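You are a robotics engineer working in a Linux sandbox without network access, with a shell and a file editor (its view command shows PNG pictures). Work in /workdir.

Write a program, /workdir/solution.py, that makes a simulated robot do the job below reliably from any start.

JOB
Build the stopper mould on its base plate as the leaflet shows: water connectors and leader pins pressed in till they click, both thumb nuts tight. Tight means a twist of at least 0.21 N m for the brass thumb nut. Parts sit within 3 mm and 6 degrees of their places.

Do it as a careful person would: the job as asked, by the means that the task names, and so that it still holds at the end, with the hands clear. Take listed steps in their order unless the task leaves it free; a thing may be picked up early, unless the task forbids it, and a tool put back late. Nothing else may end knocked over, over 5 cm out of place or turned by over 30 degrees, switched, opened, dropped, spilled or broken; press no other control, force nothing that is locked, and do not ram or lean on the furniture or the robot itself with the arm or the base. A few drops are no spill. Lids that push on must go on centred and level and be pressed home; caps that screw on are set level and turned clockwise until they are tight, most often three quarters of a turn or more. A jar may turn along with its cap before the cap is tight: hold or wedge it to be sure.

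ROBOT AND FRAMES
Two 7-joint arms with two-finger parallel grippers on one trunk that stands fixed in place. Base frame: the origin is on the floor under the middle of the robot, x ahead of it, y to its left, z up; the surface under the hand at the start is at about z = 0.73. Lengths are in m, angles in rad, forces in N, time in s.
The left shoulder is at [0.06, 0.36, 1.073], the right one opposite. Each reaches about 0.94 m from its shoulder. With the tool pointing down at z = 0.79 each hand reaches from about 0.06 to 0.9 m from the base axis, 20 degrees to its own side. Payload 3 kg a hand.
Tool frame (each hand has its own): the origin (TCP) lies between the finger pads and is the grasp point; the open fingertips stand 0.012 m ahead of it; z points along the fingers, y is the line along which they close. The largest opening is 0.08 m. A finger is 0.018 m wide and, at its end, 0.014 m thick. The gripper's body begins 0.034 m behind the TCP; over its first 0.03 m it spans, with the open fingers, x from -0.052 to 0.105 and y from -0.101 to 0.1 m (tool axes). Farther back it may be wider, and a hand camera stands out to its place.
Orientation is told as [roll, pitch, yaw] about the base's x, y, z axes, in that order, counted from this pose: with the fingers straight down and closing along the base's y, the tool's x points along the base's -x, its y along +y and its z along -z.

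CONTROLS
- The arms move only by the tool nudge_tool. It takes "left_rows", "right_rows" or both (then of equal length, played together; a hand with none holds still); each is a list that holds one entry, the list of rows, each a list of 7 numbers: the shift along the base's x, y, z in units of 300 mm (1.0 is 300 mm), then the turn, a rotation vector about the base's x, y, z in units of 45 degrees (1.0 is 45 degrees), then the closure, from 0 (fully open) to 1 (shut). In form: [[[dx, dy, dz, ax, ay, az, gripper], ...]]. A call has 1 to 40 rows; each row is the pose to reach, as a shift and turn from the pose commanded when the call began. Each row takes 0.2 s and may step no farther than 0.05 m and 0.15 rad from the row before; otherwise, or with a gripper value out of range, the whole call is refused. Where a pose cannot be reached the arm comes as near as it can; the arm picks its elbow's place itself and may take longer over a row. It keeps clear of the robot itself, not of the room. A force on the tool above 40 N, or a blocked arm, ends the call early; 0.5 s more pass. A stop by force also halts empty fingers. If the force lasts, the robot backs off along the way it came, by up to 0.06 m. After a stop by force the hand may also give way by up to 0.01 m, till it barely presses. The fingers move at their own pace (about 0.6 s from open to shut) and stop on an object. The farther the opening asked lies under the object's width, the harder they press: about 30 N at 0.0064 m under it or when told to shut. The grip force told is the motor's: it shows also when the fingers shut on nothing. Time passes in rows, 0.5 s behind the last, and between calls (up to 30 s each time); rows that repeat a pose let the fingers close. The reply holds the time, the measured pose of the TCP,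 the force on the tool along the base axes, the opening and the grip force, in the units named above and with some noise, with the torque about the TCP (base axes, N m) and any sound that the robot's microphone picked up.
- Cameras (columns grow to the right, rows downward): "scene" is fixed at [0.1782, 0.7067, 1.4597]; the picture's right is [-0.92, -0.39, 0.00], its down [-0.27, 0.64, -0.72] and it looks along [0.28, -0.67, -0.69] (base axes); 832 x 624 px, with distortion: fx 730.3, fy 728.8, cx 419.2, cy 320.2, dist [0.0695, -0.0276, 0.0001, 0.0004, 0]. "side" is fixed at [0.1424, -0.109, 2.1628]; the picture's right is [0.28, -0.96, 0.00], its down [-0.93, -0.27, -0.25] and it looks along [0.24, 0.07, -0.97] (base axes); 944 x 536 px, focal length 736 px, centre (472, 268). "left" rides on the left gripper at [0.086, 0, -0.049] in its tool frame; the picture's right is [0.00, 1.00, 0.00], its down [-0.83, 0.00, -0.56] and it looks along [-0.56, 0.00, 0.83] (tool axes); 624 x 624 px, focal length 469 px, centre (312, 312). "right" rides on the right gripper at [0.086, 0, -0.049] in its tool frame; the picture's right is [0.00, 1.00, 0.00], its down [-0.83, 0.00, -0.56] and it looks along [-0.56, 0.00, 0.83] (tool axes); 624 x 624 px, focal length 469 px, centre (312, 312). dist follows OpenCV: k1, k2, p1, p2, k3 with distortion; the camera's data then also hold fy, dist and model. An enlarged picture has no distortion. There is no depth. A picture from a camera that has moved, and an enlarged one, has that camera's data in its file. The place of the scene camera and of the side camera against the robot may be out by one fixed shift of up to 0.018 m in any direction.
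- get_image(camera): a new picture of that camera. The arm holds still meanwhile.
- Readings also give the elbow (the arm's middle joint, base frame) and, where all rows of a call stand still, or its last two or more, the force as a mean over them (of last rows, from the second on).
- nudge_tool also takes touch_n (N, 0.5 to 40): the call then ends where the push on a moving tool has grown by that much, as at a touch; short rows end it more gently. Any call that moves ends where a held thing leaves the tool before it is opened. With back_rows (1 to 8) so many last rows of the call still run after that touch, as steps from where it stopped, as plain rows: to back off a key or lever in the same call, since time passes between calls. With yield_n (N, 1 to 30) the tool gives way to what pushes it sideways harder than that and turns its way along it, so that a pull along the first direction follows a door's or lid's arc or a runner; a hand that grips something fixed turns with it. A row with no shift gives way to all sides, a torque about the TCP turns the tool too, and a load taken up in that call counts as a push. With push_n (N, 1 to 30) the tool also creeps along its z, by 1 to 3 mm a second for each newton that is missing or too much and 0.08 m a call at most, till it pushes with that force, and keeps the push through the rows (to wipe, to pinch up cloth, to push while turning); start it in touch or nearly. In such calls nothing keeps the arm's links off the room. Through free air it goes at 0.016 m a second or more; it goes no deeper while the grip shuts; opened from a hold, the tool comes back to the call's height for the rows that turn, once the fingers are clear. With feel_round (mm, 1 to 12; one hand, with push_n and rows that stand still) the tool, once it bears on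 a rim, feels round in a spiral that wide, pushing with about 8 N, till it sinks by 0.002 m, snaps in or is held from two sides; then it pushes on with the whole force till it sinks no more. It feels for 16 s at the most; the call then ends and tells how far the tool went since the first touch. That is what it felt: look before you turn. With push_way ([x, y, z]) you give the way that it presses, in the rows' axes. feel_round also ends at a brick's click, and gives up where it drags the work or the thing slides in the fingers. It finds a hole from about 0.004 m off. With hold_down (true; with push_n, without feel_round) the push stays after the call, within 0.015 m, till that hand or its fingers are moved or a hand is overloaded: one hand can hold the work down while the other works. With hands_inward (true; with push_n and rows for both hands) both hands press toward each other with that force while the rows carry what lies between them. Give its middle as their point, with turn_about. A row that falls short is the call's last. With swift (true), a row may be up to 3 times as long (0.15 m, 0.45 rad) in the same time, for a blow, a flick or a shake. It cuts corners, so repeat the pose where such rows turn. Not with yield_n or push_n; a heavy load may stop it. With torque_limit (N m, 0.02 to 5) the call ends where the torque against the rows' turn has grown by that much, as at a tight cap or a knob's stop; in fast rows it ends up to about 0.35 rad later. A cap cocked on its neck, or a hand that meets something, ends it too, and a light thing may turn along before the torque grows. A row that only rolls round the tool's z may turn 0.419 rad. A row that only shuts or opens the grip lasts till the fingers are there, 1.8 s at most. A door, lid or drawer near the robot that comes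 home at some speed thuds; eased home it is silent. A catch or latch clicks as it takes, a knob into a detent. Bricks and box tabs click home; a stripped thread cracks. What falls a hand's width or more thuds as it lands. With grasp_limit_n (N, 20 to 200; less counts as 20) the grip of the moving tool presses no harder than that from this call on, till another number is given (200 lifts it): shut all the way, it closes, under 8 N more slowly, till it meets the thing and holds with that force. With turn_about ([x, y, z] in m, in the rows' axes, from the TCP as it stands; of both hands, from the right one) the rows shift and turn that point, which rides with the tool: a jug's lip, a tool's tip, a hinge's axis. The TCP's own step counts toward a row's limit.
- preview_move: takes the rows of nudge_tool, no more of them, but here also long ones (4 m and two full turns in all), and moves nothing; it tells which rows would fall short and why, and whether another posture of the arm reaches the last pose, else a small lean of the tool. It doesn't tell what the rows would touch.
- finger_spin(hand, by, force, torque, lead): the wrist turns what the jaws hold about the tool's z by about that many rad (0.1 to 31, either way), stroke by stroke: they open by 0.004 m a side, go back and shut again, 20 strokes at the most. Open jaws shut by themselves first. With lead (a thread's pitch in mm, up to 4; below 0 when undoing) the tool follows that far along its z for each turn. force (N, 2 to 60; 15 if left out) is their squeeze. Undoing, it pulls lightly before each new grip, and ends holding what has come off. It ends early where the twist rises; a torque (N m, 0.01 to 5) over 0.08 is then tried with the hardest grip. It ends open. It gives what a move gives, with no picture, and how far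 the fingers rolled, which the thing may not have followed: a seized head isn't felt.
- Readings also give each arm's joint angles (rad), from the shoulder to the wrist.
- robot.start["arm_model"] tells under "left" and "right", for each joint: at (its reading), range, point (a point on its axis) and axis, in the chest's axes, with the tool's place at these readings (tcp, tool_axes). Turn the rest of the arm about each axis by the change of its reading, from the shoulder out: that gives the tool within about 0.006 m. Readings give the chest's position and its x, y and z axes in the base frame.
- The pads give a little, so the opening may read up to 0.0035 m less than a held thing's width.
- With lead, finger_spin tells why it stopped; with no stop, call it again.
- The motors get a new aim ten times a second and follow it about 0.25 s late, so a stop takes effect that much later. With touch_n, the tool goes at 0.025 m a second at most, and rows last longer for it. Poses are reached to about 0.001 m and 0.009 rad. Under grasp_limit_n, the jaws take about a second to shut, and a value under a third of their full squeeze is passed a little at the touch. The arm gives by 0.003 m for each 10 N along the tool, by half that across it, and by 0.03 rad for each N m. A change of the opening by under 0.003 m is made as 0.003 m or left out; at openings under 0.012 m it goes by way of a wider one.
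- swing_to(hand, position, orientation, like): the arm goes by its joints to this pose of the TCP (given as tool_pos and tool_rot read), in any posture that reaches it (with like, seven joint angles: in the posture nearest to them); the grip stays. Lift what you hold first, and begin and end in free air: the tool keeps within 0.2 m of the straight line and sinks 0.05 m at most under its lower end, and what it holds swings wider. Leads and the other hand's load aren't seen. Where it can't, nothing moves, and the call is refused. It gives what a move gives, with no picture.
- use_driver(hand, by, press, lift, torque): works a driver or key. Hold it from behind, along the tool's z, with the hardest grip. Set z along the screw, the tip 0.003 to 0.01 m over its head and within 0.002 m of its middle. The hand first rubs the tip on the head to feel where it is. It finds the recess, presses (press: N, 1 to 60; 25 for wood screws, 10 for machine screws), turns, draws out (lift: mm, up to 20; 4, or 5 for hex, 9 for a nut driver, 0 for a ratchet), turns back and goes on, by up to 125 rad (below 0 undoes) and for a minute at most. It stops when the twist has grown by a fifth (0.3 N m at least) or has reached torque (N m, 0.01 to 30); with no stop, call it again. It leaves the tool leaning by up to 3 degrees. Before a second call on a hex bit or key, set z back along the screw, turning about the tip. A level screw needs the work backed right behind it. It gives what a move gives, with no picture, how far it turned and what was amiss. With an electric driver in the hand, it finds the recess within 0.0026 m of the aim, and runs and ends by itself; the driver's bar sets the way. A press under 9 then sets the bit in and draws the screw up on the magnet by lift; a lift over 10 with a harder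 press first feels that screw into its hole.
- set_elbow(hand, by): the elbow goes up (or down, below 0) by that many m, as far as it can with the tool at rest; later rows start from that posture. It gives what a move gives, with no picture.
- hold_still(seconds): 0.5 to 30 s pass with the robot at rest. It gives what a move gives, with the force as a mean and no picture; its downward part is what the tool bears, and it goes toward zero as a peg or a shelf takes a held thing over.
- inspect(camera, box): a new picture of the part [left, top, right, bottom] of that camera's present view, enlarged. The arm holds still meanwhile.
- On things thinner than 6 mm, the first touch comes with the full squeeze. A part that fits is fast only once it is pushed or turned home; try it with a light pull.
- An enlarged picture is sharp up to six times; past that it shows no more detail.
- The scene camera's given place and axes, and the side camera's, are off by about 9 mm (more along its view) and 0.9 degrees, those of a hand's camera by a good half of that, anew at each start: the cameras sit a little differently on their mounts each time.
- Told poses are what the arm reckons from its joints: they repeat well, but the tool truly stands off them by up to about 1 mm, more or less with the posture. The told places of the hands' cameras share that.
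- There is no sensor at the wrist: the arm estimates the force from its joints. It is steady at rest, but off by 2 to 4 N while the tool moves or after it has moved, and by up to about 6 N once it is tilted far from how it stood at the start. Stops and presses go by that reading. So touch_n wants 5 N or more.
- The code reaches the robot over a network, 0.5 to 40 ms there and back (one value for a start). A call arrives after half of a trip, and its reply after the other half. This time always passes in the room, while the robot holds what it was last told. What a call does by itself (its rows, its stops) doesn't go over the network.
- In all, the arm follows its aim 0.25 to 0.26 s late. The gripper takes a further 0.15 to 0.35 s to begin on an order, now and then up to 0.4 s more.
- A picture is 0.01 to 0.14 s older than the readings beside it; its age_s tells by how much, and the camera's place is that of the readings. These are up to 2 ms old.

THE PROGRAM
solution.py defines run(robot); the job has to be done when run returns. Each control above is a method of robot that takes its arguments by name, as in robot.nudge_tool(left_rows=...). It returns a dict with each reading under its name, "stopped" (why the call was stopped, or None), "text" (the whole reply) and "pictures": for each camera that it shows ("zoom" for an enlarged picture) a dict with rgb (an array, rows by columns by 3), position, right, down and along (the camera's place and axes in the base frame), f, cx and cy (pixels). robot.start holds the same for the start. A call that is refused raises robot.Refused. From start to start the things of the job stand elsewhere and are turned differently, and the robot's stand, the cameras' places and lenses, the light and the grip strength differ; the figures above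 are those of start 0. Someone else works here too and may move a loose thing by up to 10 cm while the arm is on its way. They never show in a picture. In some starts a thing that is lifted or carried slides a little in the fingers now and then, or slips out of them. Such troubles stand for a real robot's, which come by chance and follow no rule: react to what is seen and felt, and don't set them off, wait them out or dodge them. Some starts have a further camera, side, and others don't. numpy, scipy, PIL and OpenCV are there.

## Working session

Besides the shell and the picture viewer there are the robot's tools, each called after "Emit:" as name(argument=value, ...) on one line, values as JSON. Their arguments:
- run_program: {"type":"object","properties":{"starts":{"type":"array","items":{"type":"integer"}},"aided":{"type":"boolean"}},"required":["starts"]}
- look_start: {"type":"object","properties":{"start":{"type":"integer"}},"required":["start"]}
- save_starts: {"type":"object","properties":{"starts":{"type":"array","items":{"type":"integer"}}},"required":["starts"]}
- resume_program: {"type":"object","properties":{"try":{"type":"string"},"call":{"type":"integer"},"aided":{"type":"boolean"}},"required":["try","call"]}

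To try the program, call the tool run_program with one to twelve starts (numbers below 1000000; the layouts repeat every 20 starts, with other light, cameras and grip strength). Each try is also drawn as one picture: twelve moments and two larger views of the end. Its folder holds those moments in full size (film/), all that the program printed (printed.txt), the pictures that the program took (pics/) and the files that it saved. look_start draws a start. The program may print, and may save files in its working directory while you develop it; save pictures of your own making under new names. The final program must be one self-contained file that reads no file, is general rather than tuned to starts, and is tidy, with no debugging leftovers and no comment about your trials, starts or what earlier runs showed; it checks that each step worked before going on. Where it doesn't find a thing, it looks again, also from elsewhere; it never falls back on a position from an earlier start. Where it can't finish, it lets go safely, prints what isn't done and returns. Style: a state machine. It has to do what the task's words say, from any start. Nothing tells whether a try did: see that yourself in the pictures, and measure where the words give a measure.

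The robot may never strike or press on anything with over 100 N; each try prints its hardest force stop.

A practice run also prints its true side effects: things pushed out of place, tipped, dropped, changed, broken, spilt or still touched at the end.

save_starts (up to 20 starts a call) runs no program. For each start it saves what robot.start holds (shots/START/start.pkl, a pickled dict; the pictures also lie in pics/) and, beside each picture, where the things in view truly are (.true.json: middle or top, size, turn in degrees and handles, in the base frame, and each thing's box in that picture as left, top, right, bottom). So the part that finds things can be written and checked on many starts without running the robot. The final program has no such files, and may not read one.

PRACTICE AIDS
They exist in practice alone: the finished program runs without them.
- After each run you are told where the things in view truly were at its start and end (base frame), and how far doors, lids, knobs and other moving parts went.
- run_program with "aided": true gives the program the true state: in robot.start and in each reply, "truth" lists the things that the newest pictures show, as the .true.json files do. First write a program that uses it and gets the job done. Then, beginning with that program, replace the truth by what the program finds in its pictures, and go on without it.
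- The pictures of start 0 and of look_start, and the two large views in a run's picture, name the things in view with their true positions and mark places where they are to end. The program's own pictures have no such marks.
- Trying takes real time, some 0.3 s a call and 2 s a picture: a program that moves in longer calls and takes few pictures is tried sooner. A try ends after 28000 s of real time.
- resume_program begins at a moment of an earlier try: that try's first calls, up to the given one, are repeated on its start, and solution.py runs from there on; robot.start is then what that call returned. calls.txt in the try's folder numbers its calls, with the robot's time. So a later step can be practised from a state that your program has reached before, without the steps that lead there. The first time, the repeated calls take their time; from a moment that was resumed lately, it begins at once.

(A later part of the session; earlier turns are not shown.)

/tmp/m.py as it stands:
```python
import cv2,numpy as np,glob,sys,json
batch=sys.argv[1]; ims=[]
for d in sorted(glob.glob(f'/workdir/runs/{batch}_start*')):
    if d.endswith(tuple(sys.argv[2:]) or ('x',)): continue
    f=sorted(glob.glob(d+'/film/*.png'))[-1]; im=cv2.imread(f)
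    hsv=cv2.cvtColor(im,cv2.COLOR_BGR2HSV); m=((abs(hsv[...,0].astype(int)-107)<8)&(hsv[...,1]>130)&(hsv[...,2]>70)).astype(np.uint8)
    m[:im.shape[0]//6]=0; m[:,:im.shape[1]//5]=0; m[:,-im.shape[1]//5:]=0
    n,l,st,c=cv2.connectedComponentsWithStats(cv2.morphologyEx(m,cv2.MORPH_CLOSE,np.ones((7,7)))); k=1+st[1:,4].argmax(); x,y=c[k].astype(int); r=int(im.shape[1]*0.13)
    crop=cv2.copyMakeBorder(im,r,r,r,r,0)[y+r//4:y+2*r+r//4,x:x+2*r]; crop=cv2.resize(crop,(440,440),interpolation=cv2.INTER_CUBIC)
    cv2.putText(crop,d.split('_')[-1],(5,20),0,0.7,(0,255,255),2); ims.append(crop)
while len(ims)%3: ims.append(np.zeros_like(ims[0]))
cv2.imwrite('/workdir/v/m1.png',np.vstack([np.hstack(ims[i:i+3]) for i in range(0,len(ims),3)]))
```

Emit:
run_program(starts=[86,90,91,92,93,94,95,96,97,98,99,100])

```text
start 86: the program ran to its end; ended at 534 s after 297 calls; force stops 0; side effects: none; picture: runs/041_start86/film.png
truly, at the start (base frame, m): black ejector plate middle [0.416, 0.281, 0.737], turned -94.0 degrees; red retainer plate middle [0.51, 0.23, 0.735], turned -91.0 degrees; silver core plate middle [0.588, 0.271, 0.739], turned -88.0 degrees; blue clamp plate middle [0.777, 0.353, 0.735], turned 153.0 degrees; ejector pin middle [0.69, -0.167, 0.779], turned -90.0 degrees; copper core middle [0.442, -0.057, 0.747], turned -145.0 degrees; ejector pin middle [0.69, -0.212, 0.779], turned -90.0 degrees; copper core middle [0.649, -0.436, 0.747], turned 158.0 degrees; ejector pin middle [0.69, -0.257, 0.779], turned -90.0 degrees; copper core middle [0.728, 0.024, 0.747], turned -17.0 degrees; yellow return spring middle [0.656, -0.048, 0.742], turned -97.0 degrees; green riser block middle [0.43, 0.059, 0.755], turned -137.0 degrees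; yellow return spring middle [0.454, -0.346, 0.742], turned -72.0 degrees; green riser block middle [0.42, 0.416, 0.755], turned -63.0 degrees; black leader pin middle [0.762, -0.247, 0.738], turned 114.0 degrees; brass thumb nut middle [0.456, -0.157, 0.744], turned -47.0 degrees
truly, at the end (base frame, m): black ejector plate middle [0.56, 0.01, 0.753], turned -90.0 degrees; red retainer plate middle [0.51, 0.23, 0.735], turned -91.0 degrees; silver core plate middle [0.588, 0.271, 0.739], turned -88.0 degrees; blue clamp plate middle [0.777, 0.353, 0.735], turned 153.0 degrees; ejector pin middle [0.516, 0.035, 0.752], turned -8.0 degrees; copper core middle [0.442, -0.057, 0.747], turned -145.0 degrees; ejector pin middle [0.69, -0.212, 0.779], turned -90.0 degrees; copper core middle [0.649, -0.436, 0.747], turned 158.0 degrees; ejector pin middle [0.69, -0.257, 0.779], turned -90.0 degrees; copper core middle [0.728, 0.024, 0.747], turned -17.0 degrees; yellow return spring middle [0.656, -0.048, 0.742], turned -97.0 degrees; green riser block middle [0.429, 0.059, 0.755], turned -137.0 degrees; yellow return spring middle [0.454, -0.346, 0.742], turned -72.0 degrees; green riser block middle [0.42, 0.416, 0.755], turned -63.0 degrees; black leader pin middle [0.762, -0.247, 0.738], turned 114.0 degrees; brass thumb nut middle [0.456, -0.157, 0.744], turned -47.0 degrees
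carry_over: the left hand was held up (stopped in row 5 (left hand): the held thing left the tool; the commanded pose is now the measured one)
carry_over: the right hand does not hold the ejector pin as it should
check: the ejector pin is not at its place
set_aside: the right arm has no posture for a pose
set_aside: the right arm has no posture for a pose
set_aside: the right arm has no posture for a pose
set_aside: the right arm has no posture for a pose
set_aside: the right arm has no posture for a pose
set_aside: the right arm has no posture for a pose
set_aside: the right arm has no posture for a pose
set_aside: the right arm has no posture for a pose
set_aside: the right arm has no posture for a pose
Not done: ejector pin, ejector pin, ejector pin, red retainer plate, return spring, return spring, riser block, riser block, silver core plate, leader pin, leader pin, copper core, copper core, copper core, blue clamp plate, thumb nut, thumb nut

start 90: the program ran to its end; ended at 1712 s after 744 calls; force stops 0; side effects: none; picture: runs/041_start90/film.png
truly, at the start (base frame, m): black ejector plate middle [0.259, 0.19, 0.737], turned -91.0 degrees; red retainer plate middle [0.343, 0.252, 0.735], turned -91.0 degrees; silver core plate middle [0.467, 0.281, 0.739], turned -89.0 degrees; blue clamp plate middle [0.551, 0.283, 0.735], turned -84.0 degrees; ejector pin middle [0.54, -0.167, 0.779], turned -90.0 degrees; copper core middle [0.546, -0.357, 0.747], turned 124.0 degrees; ejector pin middle [0.54, -0.212, 0.779], turned -90.0 degrees; copper core middle [0.242, -0.14, 0.747], turned 53.0 degrees; ejector pin middle [0.54, -0.257, 0.779], turned -90.0 degrees; copper core middle [0.328, -0.205, 0.747], turned -69.0 degrees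; yellow return spring middle [0.237, 0.025, 0.742], turned -26.0 degrees; green riser block middle [0.233, 0.301, 0.755], turned -68.0 degrees; yellow return spring middle [0.289, -0.041, 0.742], turned -155.0 degrees; green riser block middle [0.353, 0.383, 0.755], turned -101.0 degrees; black leader pin middle [0.429, -0.228, 0.738], turned 76.0 degrees; brass thumb nut middle [0.339, -0.266, 0.744], turned -124.0 degrees
truly, at the end (base frame, m): black ejector plate middle [0.41, 0.01, 0.753], turned -90.0 degrees; red retainer plate middle [0.41, 0.01, 0.765], turned -90.0 degrees; silver core plate middle [0.41, 0.01, 0.805], turned -90.0 degrees; blue clamp plate middle [0.41, 0.011, 0.819], turned -90.0 degrees; ejector pin middle [0.41, 0.01, 0.798], turned -70.0 degrees; copper core middle [0.411, 0.01, 0.825], turned 175.0 degrees; ejector pin middle [0.41, 0.036, 0.798], turned -71.0 degrees; copper core middle [0.41, -0.016, 0.825], turned 100.0 degrees; ejector pin middle [0.411, -0.016, 0.798], turned -49.0 degrees; copper core middle [0.41, 0.036, 0.825], turned -61.0 degrees; yellow return spring middle [0.41, -0.04, 0.783], turned -74.0 degrees; green riser block middle [0.41, -0.076, 0.771], turned -90.0 degrees; yellow return spring middle [0.41, 0.06, 0.783], turned -104.0 degrees; green riser block middle [0.411, 0.096, 0.771], turned -90.0 degrees; black leader pin middle [0.41, -0.04, 0.822], turned -130.0 degrees; brass thumb nut middle [0.41, 0.096, 0.838], turned -116.0 degrees
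carry_over: the right hand was held up (stopped in row 3 (right hand): the held thing left the tool; the commanded pose is now the measured one)
take: the right hand was held up (stopped in row 7 (right hand): the held thing left the tool; the commanded pose is now the measured one)
carry_over: the left hand was held up (stopped in row 4 (left hand): the held thing left the tool; the commanded pose is now the measured one)
carry_over: the left hand was held up (stopped in row 5 (left hand): the held thing left the tool; the commanded pose is now the measured one)
The mould is built.

start 91: the program ran to its end; ended at 1523 s after 648 calls; force stops 0; side effects: none; picture: runs/041_start91/film.png
truly, at the start (base frame, m): black ejector plate middle [0.484, 0.507, 0.737], turned 143.0 degrees; red retainer plate middle [0.407, 0.21, 0.735], turned -102.0 degrees; silver core plate middle [0.616, 0.309, 0.739], turned -101.0 degrees; blue clamp plate middle [0.716, 0.302, 0.735], turned 87.0 degrees; ejector pin middle [0.69, -0.117, 0.779], turned -90.0 degrees; copper core middle [0.559, -0.32, 0.747], turned -68.0 degrees; ejector pin middle [0.69, -0.162, 0.779], turned -90.0 degrees; copper core middle [0.416, -0.009, 0.747], turned -119.0 degrees; ejector pin middle [0.69, -0.207, 0.779], turned -90.0 degrees; copper core middle [0.68, 0.016, 0.747], turned -166.0 degrees; yellow return spring middle [0.404, 0.046, 0.742], turned -62.0 degrees; green riser block middle [0.499, 0.307, 0.755], turned 169.0 degrees; yellow return spring middle [0.388, -0.206, 0.742], turned -17.0 degrees; green riser block middle [0.399, 0.36, 0.755], turned 114.0 degrees; black leader pin middle [0.739, 0.034, 0.738], turned 62.0 degrees; brass thumb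 nut middle [0.5, -0.205, 0.744], turned 119.0 degrees
truly, at the end (base frame, m): black ejector plate middle [0.56, 0.06, 0.753], turned 90.0 degrees; red retainer plate middle [0.56, 0.06, 0.765], turned -90.0 degrees; silver core plate middle [0.56, 0.06, 0.805], turned -90.0 degrees; blue clamp plate middle [0.56, 0.06, 0.819], turned 90.0 degrees; ejector pin middle [0.56, 0.034, 0.798], turned -71.0 degrees; copper core middle [0.56, 0.06, 0.825], turned -23.0 degrees; ejector pin middle [0.56, 0.06, 0.798], turned -71.0 degrees; copper core middle [0.56, 0.086, 0.825], turned -48.0 degrees; ejector pin middle [0.56, 0.086, 0.798], turned -50.0 degrees; copper core middle [0.561, 0.035, 0.825], turned -97.0 degrees; yellow return spring middle [0.56, 0.11, 0.783], turned -33.0 degrees; green riser block middle [0.56, 0.145, 0.771], turned 90.0 degrees; yellow return spring middle [0.56, 0.01, 0.783], turned 15.0 degrees; green riser block middle [0.56, -0.026, 0.771], turned 90.0 degrees; black leader pin middle [0.56, 0.11, 0.822], turned -68.0 degrees; brass thumb nut middle [0.56, 0.146, 0.838], turned 131.0 degrees
The mould is built.

start 92: the program ran to its end; ended at 1526 s after 639 calls; force stops 0; side effects: none; picture: runs/041_start92/film.png
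truly, at the start (base frame, m): black ejector plate middle [0.375, 0.23, 0.737], turned -60.0 degrees; red retainer plate middle [0.441, 0.417, 0.735], turned 135.0 degrees; silver core plate middle [0.568, 0.364, 0.739], turned -90.0 degrees; blue clamp plate middle [0.666, 0.269, 0.735], turned -94.0 degrees; ejector pin middle [0.64, -0.167, 0.779], turned -90.0 degrees; copper core middle [0.601, -0.032, 0.747], turned 73.0 degrees; ejector pin middle [0.64, -0.212, 0.779], turned -90.0 degrees; copper core middle [0.528, -0.213, 0.747], turned -114.0 degrees; ejector pin middle [0.64, -0.257, 0.779], turned -90.0 degrees; copper core middle [0.441, -0.273, 0.747], turned 20.0 degrees; yellow return spring middle [0.366, -0.069, 0.742], turned -110.0 degrees; green riser block middle [0.327, 0.366, 0.755], turned 150.0 degrees; yellow return spring middle [0.654, -0.09, 0.742], turned -117.0 degrees; green riser block middle [0.624, 0.117, 0.755], turned 1.0 degrees; black leader pin middle [0.415, -0.378, 0.738], turned -40.0 degrees; brass thumb nut middle [0.666, -0.333, 0.744], turned -7.0 degrees
truly, at the end (base frame, m): black ejector plate middle [0.51, 0.01, 0.753], turned -90.0 degrees; red retainer plate middle [0.51, 0.01, 0.765], turned 90.0 degrees; silver core plate middle [0.51, 0.01, 0.805], turned -90.0 degrees; blue clamp plate middle [0.51, 0.01, 0.819], turned -90.0 degrees; ejector pin middle [0.51, 0.01, 0.798], turned -71.0 degrees; copper core middle [0.51, -0.016, 0.825], turned 160.0 degrees; ejector pin middle [0.511, 0.036, 0.798], turned -49.0 degrees; copper core middle [0.51, 0.036, 0.825], turned -23.0 degrees; ejector pin middle [0.51, -0.016, 0.798], turned -50.0 degrees; copper core middle [0.51, 0.011, 0.825], turned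 23.0 degrees; yellow return spring middle [0.51, -0.04, 0.783], turned -97.0 degrees; green riser block middle [0.511, -0.076, 0.771], turned 90.0 degrees; yellow return spring middle [0.511, 0.06, 0.783], turned -88.0 degrees; green riser block middle [0.51, 0.096, 0.771], turned 90.0 degrees; black leader pin middle [0.51, 0.06, 0.821], turned -91.0 degrees; brass thumb nut middle [0.51, 0.096, 0.838], turned 21.0 degrees
take: the left hand does not hold the return spring as it should
The mould is built.

start 93: the program ran to its end; ended at 1635 s after 698 calls; force stops 0; side effects: none; picture: runs/041_start93/film.png
truly, at the start (base frame, m): black ejector plate middle [0.403, 0.188, 0.737], turned -78.0 degrees; red retainer plate middle [0.552, 0.184, 0.735], turned 172.0 degrees; silver core plate middle [0.61, 0.363, 0.739], turned 88.0 degrees; blue clamp plate middle [0.711, 0.237, 0.735], turned -94.0 degrees; ejector pin middle [0.69, -0.167, 0.779], turned -90.0 degrees; copper core middle [0.464, -0.154, 0.747], turned 117.0 degrees; ejector pin middle [0.69, -0.212, 0.779], turned -90.0 degrees; copper core middle [0.659, -0.329, 0.747], turned 107.0 degrees; ejector pin middle [0.69, -0.257, 0.779], turned -90.0 degrees; copper core middle [0.486, -0.368, 0.747], turned -52.0 degrees; yellow return spring middle [0.558, -0.36, 0.742], turned -94.0 degrees; green riser block middle [0.404, 0.443, 0.755], turned 164.0 degrees; yellow return spring middle [0.489, -0.205, 0.742], turned 63.0 degrees; green riser block middle [0.518, 0.28, 0.755], turned 55.0 degrees; black leader pin middle [0.684, 0.02, 0.738], turned 123.0 degrees; brass thumb nut middle [0.566, -0.415, 0.744], turned -103.0 degrees
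truly, at the end (base frame, m): black ejector plate middle [0.56, 0.01, 0.753], turned -90.0 degrees; red retainer plate middle [0.56, 0.01, 0.765], turned 90.0 degrees; silver core plate middle [0.56, 0.01, 0.805], turned 90.0 degrees; blue clamp plate middle [0.56, 0.01, 0.819], turned 90.0 degrees; ejector pin middle [0.56, 0.01, 0.798], turned -70.0 degrees; copper core middle [0.56, 0.036, 0.825], turned 126.0 degrees; ejector pin middle [0.56, 0.036, 0.798], turned -49.0 degrees; copper core middle [0.56, 0.01, 0.825], turned 157.0 degrees; ejector pin middle [0.56, -0.016, 0.798], turned -50.0 degrees; copper core middle [0.56, -0.016, 0.825], turned -1.0 degrees; yellow return spring middle [0.56, -0.04, 0.783], turned -55.0 degrees; green riser block middle [0.56, -0.076, 0.771], turned 89.0 degrees; yellow return spring middle [0.56, 0.06, 0.783], turned 90.0 degrees; green riser block middle [0.56, 0.096, 0.771], turned -90.0 degrees; black leader pin middle [0.56, -0.04, 0.821], turned -28.0 degrees; brass thumb nut middle [0.56, 0.096, 0.838], turned -112.0 degrees
take: the right hand was held up (stopped in row 5 (right hand): the held thing left the tool; the commanded pose is now the measured one)
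take: the riser block is not where it was
hand_over: the right hand was held up (stopped in row 4 (right hand): the held thing left the tool; the commanded pose is now the measured one)
The mould is built.

start 94: the program ran to its end; ended at 1697 s after 769 calls; force stops 0; side effects: none; picture: runs/041_start94/film.png
truly, at the start (base frame, m): black ejector plate middle [0.474, 0.219, 0.737], turned -56.0 degrees; red retainer plate middle [0.466, 0.414, 0.735], turned -135.0 degrees; silver core plate middle [0.641, 0.388, 0.739], turned -102.0 degrees; blue clamp plate middle [0.675, -0.01, 0.735], turned 82.0 degrees; ejector pin middle [0.69, -0.167, 0.779], turned -90.0 degrees; copper core middle [0.46, -0.28, 0.747], turned 108.0 degrees; ejector pin middle [0.69, -0.212, 0.779], turned -90.0 degrees; copper core middle [0.72, -0.353, 0.747], turned 116.0 degrees; ejector pin middle [0.69, -0.257, 0.779], turned -90.0 degrees; copper core middle [0.554, -0.338, 0.747], turned -57.0 degrees; yellow return spring middle [0.544, -0.189, 0.742], turned 69.0 degrees; green riser block middle [0.58, 0.201, 0.755], turned 171.0 degrees; yellow return spring middle [0.41, 0.115, 0.742], turned -70.0 degrees; green riser block middle [0.689, 0.21, 0.755], turned -109.0 degrees; black leader pin middle [0.457, -0.415, 0.738], turned -148.0 degrees; brass thumb nut middle [0.437, 0.016, 0.744], turned -64.0 degrees
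truly, at the end (base frame, m): black ejector plate middle [0.56, 0.01, 0.753], turned -90.0 degrees; red retainer plate middle [0.56, 0.01, 0.765], turned 90.0 degrees; silver core plate middle [0.56, 0.01, 0.805], turned -90.0 degrees; blue clamp plate middle [0.56, 0.01, 0.819], turned 90.0 degrees; ejector pin middle [0.56, 0.01, 0.798], turned -71.0 degrees; copper core middle [0.56, -0.016, 0.825], turned 138.0 degrees; ejector pin middle [0.56, 0.036, 0.798], turned -49.0 degrees; copper core middle [0.56, 0.01, 0.825], turned 165.0 degrees; ejector pin middle [0.56, -0.016, 0.798], turned -50.0 degrees; copper core middle [0.56, 0.036, 0.825], turned -8.0 degrees; yellow return spring middle [0.56, 0.06, 0.783], turned 98.0 degrees; green riser block middle [0.56, -0.076, 0.771], turned -90.0 degrees; yellow return spring middle [0.56, -0.04, 0.783], turned -80.0 degrees; green riser block middle [0.56, 0.096, 0.771], turned -90.0 degrees; black leader pin middle [0.56, -0.04, 0.821], turned -56.0 degrees; brass thumb nut middle [0.56, 0.096, 0.838], turned -139.0 degrees
take: the right hand was held up (stopped in row 13 (right hand): the force on the tool changed by as much as was asked; the commanded pose now lies on the row's line, as far along as the tool got)
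carry_over: the left hand was held up (stopped in row 4 (left hand): the held thing left the tool; the commanded pose is now the measured one)
take: the right hand was held up (stopped in row 4 (right hand): the held thing left the tool; the commanded pose is now the measured one)
take: the right hand was held up (stopped in row 3 (right hand): the held thing left the tool; the commanded pose is now the measured one)
The mould is built.

start 95: the program ran to its end; ended at 1475 s after 624 calls; force stops 0; side effects: none; picture: runs/041_start95/film.png
truly, at the start (base frame, m): black ejector plate middle [0.265, -0.034, 0.737], turned -46.0 degrees; red retainer plate middle [0.532, 0.014, 0.735], turned 111.0 degrees; silver core plate middle [0.412, 0.353, 0.739], turned 79.0 degrees; blue clamp plate middle [0.607, 0.342, 0.735], turned 20.0 degrees; ejector pin middle [0.54, -0.167, 0.779], turned -90.0 degrees; copper core middle [0.5, 0.162, 0.747], turned 124.0 degrees; ejector pin middle [0.54, -0.212, 0.779], turned -90.0 degrees; copper core middle [0.381, -0.17, 0.747], turned 61.0 degrees; ejector pin middle [0.54, -0.257, 0.779], turned -90.0 degrees; copper core middle [0.36, -0.221, 0.747], turned -137.0 degrees; yellow return spring middle [0.244, 0.144, 0.742], turned -139.0 degrees; green riser block middle [0.302, 0.119, 0.755], turned 169.0 degrees; yellow return spring middle [0.708, -0.209, 0.742], turned -81.0 degrees; green riser block middle [0.324, 0.415, 0.755], turned -178.0 degrees; black leader pin middle [0.574, -0.379, 0.738], turned 179.0 degrees; brass thumb nut middle [0.296, -0.181, 0.744], turned 86.0 degrees
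truly, at the end (base frame, m): black ejector plate middle [0.41, 0.01, 0.753], turned -90.0 degrees; red retainer plate middle [0.41, 0.01, 0.765], turned 90.0 degrees; silver core plate middle [0.41, 0.01, 0.805], turned 90.0 degrees; blue clamp plate middle [0.41, 0.01, 0.819], turned -90.0 degrees; ejector pin middle [0.41, 0.01, 0.798], turned -70.0 degrees; copper core middle [0.41, 0.01, 0.825], turned 133.0 degrees; ejector pin middle [0.41, 0.036, 0.798], turned -70.0 degrees; copper core middle [0.41, -0.016, 0.825], turned 70.0 degrees; ejector pin middle [0.41, -0.016, 0.798], turned -49.0 degrees; copper core middle [0.41, 0.036, 0.825], turned -114.0 degrees; yellow return spring middle [0.41, 0.06, 0.783], turned 171.0 degrees; green riser block middle [0.41, 0.096, 0.771], turned -90.0 degrees; yellow return spring middle [0.41, -0.04, 0.783], turned 69.0 degrees; green riser block middle [0.41, -0.075, 0.771], turned 90.0 degrees; black leader pin middle [0.41, 0.06, 0.822], turned -88.0 degrees; brass thumb nut middle [0.41, -0.076, 0.838], turned 133.0 degrees
The mould is built.

start 96: the program ran to its end; ended at 1516 s after 643 calls; force stops 0; side effects: none; picture: runs/041_start96/film.png
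truly, at the start (base frame, m): black ejector plate middle [0.242, 0.183, 0.737], turned -77.0 degrees; red retainer plate middle [0.379, 0.294, 0.735], turned -95.0 degrees; silver core plate middle [0.482, 0.362, 0.739], turned -75.0 degrees; blue clamp plate middle [0.569, 0.12, 0.735], turned -91.0 degrees; ejector pin middle [0.54, -0.117, 0.779], turned -90.0 degrees; copper core middle [0.412, -0.402, 0.747], turned -1.0 degrees; ejector pin middle [0.54, -0.162, 0.779], turned -90.0 degrees; copper core middle [0.347, -0.18, 0.747], turned 173.0 degrees; ejector pin middle [0.54, -0.207, 0.779], turned -90.0 degrees; copper core middle [0.295, -0.066, 0.747], turned -166.0 degrees; yellow return spring middle [0.365, -0.257, 0.742], turned -101.0 degrees; green riser block middle [0.258, 0.403, 0.755], turned 1.0 degrees; yellow return spring middle [0.497, 0.043, 0.742], turned 151.0 degrees; green riser block middle [0.392, 0.421, 0.755], turned -1.0 degrees; black leader pin middle [0.308, 0.013, 0.738], turned 88.0 degrees; brass thumb nut middle [0.22, 0.006, 0.744], turned -32.0 degrees
truly, at the end (base frame, m): black ejector plate middle [0.41, 0.06, 0.753], turned -90.0 degrees; red retainer plate middle [0.41, 0.06, 0.765], turned -90.0 degrees; silver core plate middle [0.41, 0.06, 0.805], turned -90.0 degrees; blue clamp plate middle [0.41, 0.06, 0.819], turned -90.0 degrees; ejector pin middle [0.41, 0.06, 0.798], turned -75.0 degrees; copper core middle [0.41, 0.034, 0.825], turned -11.0 degrees; ejector pin middle [0.41, 0.086, 0.798], turned -51.0 degrees; copper core middle [0.41, 0.061, 0.825], turned -157.0 degrees; ejector pin middle [0.41, 0.034, 0.798], turned -72.0 degrees; copper core middle [0.41, 0.086, 0.825], turned -136.0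 degrees; yellow return spring middle [0.409, 0.01, 0.782], turned -71.0 degrees; green riser block middle [0.41, -0.026, 0.771], turned -90.0 degrees; yellow return spring middle [0.41, 0.11, 0.783], turned 102.0 degrees; green riser block middle [0.41, 0.146, 0.771], turned -90.0 degrees; black leader pin middle [0.41, 0.011, 0.822], turned 48.0 degrees; brass thumb nut middle [0.41, -0.026, 0.838], turned -84.0 degrees
The mould is built.

start 97: the program ran to its end; ended at 1579 s after 692 calls; force stops 0; side effects: none; picture: runs/041_start97/film.png
truly, at the start (base frame, m): black ejector plate middle [0.353, 0.195, 0.737], turned -70.0 degrees; red retainer plate middle [0.422, 0.41, 0.735], turned -154.0 degrees; silver core plate middle [0.489, 0.205, 0.739], turned -88.0 degrees; blue clamp plate middle [0.65, 0.291, 0.735], turned 130.0 degrees; ejector pin middle [0.59, -0.217, 0.779], turned -90.0 degrees; copper core middle [0.326, -0.153, 0.747], turned -100.0 degrees; ejector pin middle [0.59, -0.262, 0.779], turned -90.0 degrees; copper core middle [0.546, -0.056, 0.747], turned 1.0 degrees; ejector pin middle [0.59, -0.307, 0.779], turned -90.0 degrees; copper core middle [0.376, -0.196, 0.747], turned -153.0 degrees; yellow return spring middle [0.556, 0.107, 0.742], turned -142.0 degrees; green riser block middle [0.32, 0.305, 0.755], turned -90.0 degrees; yellow return spring middle [0.272, -0.063, 0.742], turned -33.0 degrees; green riser block middle [0.41, 0.305, 0.755], turned -90.0 degrees; black leader pin middle [0.323, -0.06, 0.738], turned 74.0 degrees; brass thumb nut middle [0.303, -0.21, 0.744], turned -44.0 degrees
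truly, at the end (base frame, m): black ejector plate middle [0.46, -0.04, 0.753], turned -90.0 degrees; red retainer plate middle [0.46, -0.04, 0.765], turned 90.0 degrees; silver core plate middle [0.46, -0.04, 0.805], turned -90.0 degrees; blue clamp plate middle [0.46, -0.039, 0.819], turned 90.0 degrees; ejector pin middle [0.46, -0.04, 0.798], turned -72.0 degrees; copper core middle [0.46, -0.014, 0.825], turned -68.0 degrees; ejector pin middle [0.46, -0.014, 0.798], turned -51.0 degrees; copper core middle [0.46, -0.066, 0.825], turned 97.0 degrees; ejector pin middle [0.46, -0.066, 0.798], turned -49.0 degrees; copper core middle [0.46, -0.039, 0.825], turned -144.0 degrees; yellow return spring middle [0.46, 0.01, 0.783], turned 148.0 degrees; green riser block middle [0.46, 0.046, 0.771], turned -90.0 degrees; yellow return spring middle [0.46, -0.09, 0.783], turned -12.0 degrees; green riser block middle [0.46, -0.126, 0.771], turned -90.0 degrees; black leader pin middle [0.46, 0.01, 0.821], turned -94.0 degrees; brass thumb nut middle [0.46, 0.046, 0.838], turned -40.0 degrees
take: the left hand was held up (stopped in row 5 (left hand): the held thing left the tool; the commanded pose is now the measured one)
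take: the red connector is not where it was
insert: the left hand does not hold the black ejector plate as it should
carry_over: the right hand was held up (stopped in row 4 (right hand): the held thing left the tool; the commanded pose is now the measured one)
take: the left hand was held up (stopped in row 5 (left hand): the held thing left the tool; the commanded pose is now the measured one)
The mould is built.

start 98: the program ran to its end; ended at 1396 s after 589 calls; force stops 0; side effects: none; picture: runs/041_start98/film.png
truly, at the start (base frame, m): black ejector plate middle [0.419, 0.365, 0.737], turned 78.0 degrees; red retainer plate middle [0.706, 0.246, 0.735], turned -123.0 degrees; silver core plate middle [0.521, 0.418, 0.739], turned -94.0 degrees; blue clamp plate middle [0.735, 0.507, 0.735], turned -120.0 degrees; ejector pin middle [0.69, -0.017, 0.779], turned -90.0 degrees; copper core middle [0.518, -0.179, 0.747], turned -92.0 degrees; ejector pin middle [0.69, -0.062, 0.779], turned -90.0 degrees; copper core middle [0.689, -0.165, 0.747], turned -71.0 degrees; ejector pin middle [0.69, -0.107, 0.779], turned -90.0 degrees; copper core middle [0.647, 0.114, 0.747], turned -61.0 degrees; yellow return spring middle [0.424, 0.009, 0.742], turned 89.0 degrees; green riser block middle [0.416, 0.225, 0.755], turned 56.0 degrees; yellow return spring middle [0.459, -0.197, 0.742], turned 8.0 degrees; green riser block middle [0.491, 0.616, 0.755], turned -108.0 degrees; black leader pin middle [0.382, 0.08, 0.738], turned -11.0 degrees; brass thumb nut middle [0.717, 0.133, 0.744], turned -75.0 degrees
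truly, at the end (base frame, m): black ejector plate middle [0.56, 0.16, 0.753], turned -90.0 degrees; red retainer plate middle [0.56, 0.16, 0.765], turned -90.0 degrees; silver core plate middle [0.56, 0.16, 0.805], turned -90.0 degrees; blue clamp plate middle [0.56, 0.16, 0.819], turned -90.0 degrees; ejector pin middle [0.56, 0.16, 0.798], turned -89.0 degrees; copper core middle [0.56, 0.186, 0.825], turned -61.0 degrees; ejector pin middle [0.56, 0.134, 0.798], turned -70.0 degrees; copper core middle [0.56, 0.16, 0.825], turned -40.0 degrees; ejector pin middle [0.56, 0.186, 0.798], turned -69.0 degrees; copper core middle [0.56, 0.134, 0.825], turned 44.0 degrees; yellow return spring middle [0.56, 0.21, 0.783], turned 119.0 degrees; green riser block middle [0.56, 0.074, 0.771], turned 90.0 degrees; yellow return spring middle [0.56, 0.11, 0.783], turned 38.0 degrees; green riser block middle [0.56, 0.246, 0.771], turned -90.0 degrees; black leader pin middle [0.56, 0.11, 0.821], turned 93.0 degrees; brass thumb nut middle [0.56, 0.074, 0.838], turned -108.0 degrees
The mould is built.

start 99: the program ran to its end; ended at 1625 s after 721 calls; force stops 0; side effects: none; picture: runs/041_start99/film.png
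truly, at the start (base frame, m): black ejector plate middle [0.528, 0.439, 0.737], turned -15.0 degrees; red retainer plate middle [0.362, 0.147, 0.735], turned 99.0 degrees; silver core plate middle [0.543, 0.261, 0.739], turned -101.0 degrees; blue clamp plate middle [0.649, 0.288, 0.735], turned -88.0 degrees; ejector pin middle [0.64, -0.167, 0.779], turned -90.0 degrees; copper core middle [0.388, 0.011, 0.747], turned 49.0 degrees; ejector pin middle [0.64, -0.212, 0.779], turned -90.0 degrees; copper core middle [0.39, -0.294, 0.747], turned 88.0 degrees; ejector pin middle [0.64, -0.257, 0.779], turned -90.0 degrees; copper core middle [0.5, -0.182, 0.747], turned -177.0 degrees; yellow return spring middle [0.609, -0.352, 0.742], turned 55.0 degrees; green riser block middle [0.352, 0.279, 0.755], turned 121.0 degrees; yellow return spring middle [0.742, -0.26, 0.742], turned 118.0 degrees; green riser block middle [0.657, 0.089, 0.755], turned -140.0 degrees; black leader pin middle [0.402, -0.137, 0.738], turned -137.0 degrees; brass thumb nut middle [0.411, -0.075, 0.744], turned -127.0 degrees
truly, at the end (base frame, m): black ejector plate middle [0.51, 0.01, 0.753], turned -90.0 degrees; red retainer plate middle [0.51, 0.01, 0.765], turned 90.0 degrees; silver core plate middle [0.51, 0.01, 0.805], turned -90.0 degrees; blue clamp plate middle [0.51, 0.01, 0.819], turned -90.0 degrees; ejector pin middle [0.51, 0.01, 0.798], turned -75.0 degrees; copper core middle [0.51, -0.016, 0.825], turned 113.0 degrees; ejector pin middle [0.51, 0.036, 0.798], turned -49.0 degrees; copper core middle [0.51, 0.036, 0.825], turned 115.0 degrees; ejector pin middle [0.51, -0.016, 0.798], turned -50.0 degrees; copper core middle [0.51, 0.01, 0.825], turned -147.0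 degrees; yellow return spring middle [0.51, -0.041, 0.783], turned 179.0 degrees; green riser block middle [0.51, -0.077, 0.771], turned 90.0 degrees; yellow return spring middle [0.51, 0.06, 0.783], turned 171.0 degrees; green riser block middle [0.51, 0.096, 0.771], turned -91.0 degrees; black leader pin middle [0.51, 0.06, 0.821], turned 71.0 degrees; brass thumb nut middle [0.51, -0.076, 0.838], turned -171.0 degrees
insert: the right hand was held up (stopped in row 1 (right hand): the held thing left the tool; the commanded pose is now the measured one)
take: the right hand was held up (stopped in row 5 (right hand): the held thing left the tool; the commanded pose is now the measured one)
take: the right hand was held up (stopped in row 7 (right hand): the held thing left the tool; the commanded pose is now the measured one)
take: the right hand was held up (stopped in row 6 (right hand): the held thing left the tool; the commanded pose is now the measured one)
The mould is built.

start 100: the program ran to its end; ended at 1701 s after 755 calls; force stops 0; side effects: none; picture: runs/041_start100/film.png
truly, at the start (base frame, m): black ejector plate middle [0.411, 0.214, 0.737], turned -102.0 degrees; red retainer plate middle [0.511, 0.266, 0.735], turned -90.0 degrees; silver core plate middle [0.603, 0.326, 0.739], turned 97.0 degrees; blue clamp plate middle [0.7, 0.269, 0.735], turned -94.0 degrees; ejector pin middle [0.69, -0.167, 0.779], turned -90.0 degrees; copper core middle [0.482, -0.194, 0.747], turned -138.0 degrees; ejector pin middle [0.69, -0.212, 0.779], turned -90.0 degrees; copper core middle [0.769, -0.179, 0.747], turned -7.0 degrees; ejector pin middle [0.69, -0.257, 0.779], turned -90.0 degrees; copper core middle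 [0.542, -0.253, 0.747], turned 136.0 degrees; yellow return spring middle [0.417, -0.396, 0.742], turned 70.0 degrees; green riser block middle [0.468, 0.401, 0.755], turned 135.0 degrees; yellow return spring middle [0.392, -0.17, 0.742], turned 40.0 degrees; green riser block middle [0.434, 0.104, 0.755], turned 79.0 degrees; black leader pin middle [0.678, 0.073, 0.738], turned 95.0 degrees; brass thumb nut middle [0.642, -0.406, 0.744], turned -106.0 degrees
truly, at the end (base frame, m): black ejector plate middle [0.56, 0.01, 0.753], turned -90.0 degrees; red retainer plate middle [0.56, 0.01, 0.765], turned -90.0 degrees; silver core plate middle [0.56, 0.01, 0.805], turned 90.0 degrees; blue clamp plate middle [0.56, 0.01, 0.819], turned -90.0 degrees; ejector pin middle [0.56, 0.01, 0.798], turned -71.0 degrees; copper core middle [0.56, 0.036, 0.825], turned -111.0 degrees; ejector pin middle [0.56, 0.036, 0.798], turned -50.0 degrees; copper core middle [0.56, -0.016, 0.825], turned 22.0 degrees; ejector pin middle [0.56, -0.016, 0.798], turned -50.0 degrees; copper core middle [0.56, 0.01, 0.825], turned 166.0 degrees; yellow return spring middle [0.56, -0.04, 0.783], turned 161.0 degrees; green riser block middle [0.56, -0.076, 0.771], turned 90.0 degrees; yellow return spring middle [0.56, 0.059, 0.783], turned 71.0 degrees; green riser block middle [0.56, 0.096, 0.771], turned 91.0 degrees; black leader pin middle [0.56, 0.06, 0.822], turned 131.0 degrees; brass thumb nut middle [0.56, 0.096, 0.838], turned -74.0 degrees
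insert: the leader pin does not go in
insert: the leader pin does not go in
The mould is built.
```

```bash
cd /workdir && python3 /tmp/m.py 041 86 90 && tail -60 runs/041_start86/calls.txt | cut -c1-260; grep -n "def set_aside" -A28 src/g_build.py; grep -n "def travel" -A48 src/g_build.py; grep -n "no posture" -B10 -A3 src/*.py
```

```text
238 404.3 s nudge_tool
239 405.6 s nudge_tool
240 407.5 s nudge_tool
241 409.2 s nudge_tool
242 410.6 s swing_to
243 413.8 s nudge_tool
244 414.7 s nudge_tool
245 415.6 s nudge_tool
246 416.8 s nudge_tool
247 418.7 s nudge_tool
248 418.7 s get_image
249 420.4 s nudge_tool
250 422.3 s swing_to
251 422.3 s get_image
252 425.4 s swing_to
253 425.4 s get_image
254 426.4 s nudge_tool
255 428.5 s nudge_tool
256 431.0 s swing_to
257 431.0 s get_image
258 433.1 s swing_to
259 435.1 s nudge_tool
260 437.8 s swing_to
261 437.8 s get_image
262 440.7 s swing_to
263 440.7 s get_image
264 447.2 s swing_to
265 449.3 s swing_to
266 449.3 s inspect
267 452.1 s swing_to
268 452.1 s inspect
269 454.0 s swing_to
270 454.0 s inspect
271 464.2 s swing_to
272 467.6 s swing_to
273 467.6 s inspect
274 470.3 s swing_to
275 470.3 s inspect
276 472.6 s swing_to
277 472.7 s inspect
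278 504.9 s swing_to
279 507.4 s swing_to
280 511.1 s nudge_tool
281 511.1 s get_image
282 512.4 s nudge_tool
283 515.5 s nudge_tool
284 517.1 s nudge_tool
285 519.0 s nudge_tool
286 520.5 s nudge_tool
287 521.4 s nudge_tool
288 522.4 s nudge_tool
289 523.3 s nudge_tool
290 524.2 s nudge_tool
291 525.1 s nudge_tool
292 526.1 s nudge_tool
293 527.0 s nudge_tool
294 527.9 s nudge_tool
295 529.1 s nudge_tool
296 531.0 s nudge_tool
297 533.6 s swing_to
350:    def set_aside(self):
351-        """Sets the part down on a free spot."""
352-        hand, thing = self.carrier, Thing(self.thing.kind, self.rest)
353-        stance = self.placing if self.moving_aside else self.planner.resting(
354-            thing, Hold(inverse(self.held), hand.width), hand)
355-        if stance is None:
356-            raise Trouble(f"there is no room to set the {thing.kind.name} down")
357-        self.travel(hand, stance.tool, stance.posture, self.hang)
358-        self.last_seen, self.over_place = stance.frame[:3, 3], False
359-        self.descend(hand, shift(z=0.04) @ stance.tool)
360-        hand.glide(stance.tool, stride=2 * MM, touch_n=6)
361-        self.check_grip(hand, stance.hold)
362-        self.release(stance.hold)
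363-        self.site.things.append(Thing(thing.kind, stance.frame, SURE))
364-        return self.search
365-
366-    def hand_over(self):
367-        """Passes a part that did not stand upright to the other hand, which takes it by its top."""
368-        giver, taker, hold = self.carrier, self.placing.hand, self.placing.hold
369-        turn = meeting_turn(self.thing.kind, self.taking.hold, hold)
370-        if turn is None:
371-            return self.set_aside
372-        meeting = self.planner.meeting(giver, inverse(self.held), taker, turn @ hold.tool)
373-        self.travel(giver, meeting @ inverse(self.held), hang=self.hang)
374-        self.check_grip(giver, self.taking.hold)
375-        taker.opening = hold.opening + 4 * MM
376-        taker.swing(meeting @ turn @ hold.tool @ shift(z=-0.15))
377-        taker.move(taker.aim @ shift(z=0.1))
378-        frame = self.find_held([taker.look(), giver.look()]) @ turn
67:    def travel(self, hand, goal, posture=None, hang=0.0):
68-        """Goes up, across and comes to rest above a goal."""
69-        self.park(self.other(hand))
70-        height = self.site.cruise(hand.aim, goal, hang)
71-        self.rise(hand, height)
72-        hand.swing(raised(goal, height), posture)
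73-
74-    def descend(self, hand, goal):
75-        """Comes down from there: by feel, once a trouble may have left something in the way."""
76-        hand.move(goal, **{"touch_n": 10} if self.attempts or self.site.missing else {})
77-
78-    def glance(self, hand, tools, *zoom):
79-        """A picture from the first of some poses that the arm reaches with ease, or None."""
80-        if hand.opening < WIDEST:
81-            hand.grip(WIDEST)
82-        for tool in tools:
83-            posture = hand.arm.solve(tool)
84-            if posture is not None and hand.arm.strain(posture) < 2.5:
85-                try:
86-                    hand.swing(tool, posture)
87-                    return hand.look(*zoom)
88-                except Trouble as trouble:
89-                    print(trouble)
90-        return None
91-
92-    def close_views(self, thing):
93-        """Enlarged pictures of a thing from above whatever stands near: from two sides, or three if it went astray."""
94-        hand = self.hand_at(thing.middle)
95-        views = []
96-        for yaws, leans in CLOSE_VIEWS[:2 if self.site.area is None else 3]:
97-            tools = [looking_at(thing.middle, distance, yaw * DEG, lean * DEG)
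98-                     for yaw in yaws for lean in leans for distance in (0.3, 0.35, 0.4, 0.45)]
99-            views.append(self.glance(hand, (tool for tool in tools if tool[2, 3] > self.site.cruise(hand.aim, tool) - 0.01),
100-                                     thing.middle, thing.kind.shape.half.max() + 0.025))
101-        return [view for view in views if view]
102-
103-    def hand_at(self, point):
104-        """The hand on a point's side, raised and with the other one out of its way."""
105-        hand = self.hands[int(point[1] < min(self.site.base[1, 3], 0.1))]
106-        self.park(self.other(hand))
107-        self.rise(hand, self.site.level + CRUISE)
108-        return hand
109-
110-    def glance_down(self, hand, x, y, height, lean=20):
111-        return self.glance(hand, [camera_at(np.array([x, y, height]), 0, (lean + more) * DEG)
112-                                  for more in (0, -10, 10, -20)])
113-
114-    # ------------------------------------------------------------ states: finding things
115-
src/e_hand.py-118-    def twirl(self, angle, force, torque, pitch):
src/e_hand.py-119-        """Screws on what lies between the fingers, and returns how far they rolled."""
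src/e_hand.py-120-        self.note(self.robot.finger_spin(hand=self.side, by=float(angle), force=force, torque=torque, lead=pitch / MM))
src/e_hand.py-121-        self.aim, self.opening = self.tool, self.width
src/e_hand.py-122-        return self.reply["fingers rolled"]
src/e_hand.py-123-
src/e_hand.py-124-    def swing(self, goal, posture=None, retry=True):
src/e_hand.py-125-        """Goes to a pose by the joints, through free air; where that is refused, straight: at first for half of the way."""
src/e_hand.py-126-        posture = self.arm.solve(goal) if posture is None else self.arm.follow(goal, posture)
src/e_hand.py-127-        if posture is None:
src/e_hand.py:128:            raise Trouble(f"the {self.side} arm has no posture for a pose")
src/e_hand.py-129-        orientation = Rotation.from_matrix((goal @ DOWNWARD)[:3, :3]).as_euler("xyz")
src/e_hand.py-130-        try:
src/e_hand.py-131-            reply = self.robot.swing_to(hand=self.side, position=goal[:3, 3].tolist(),
```

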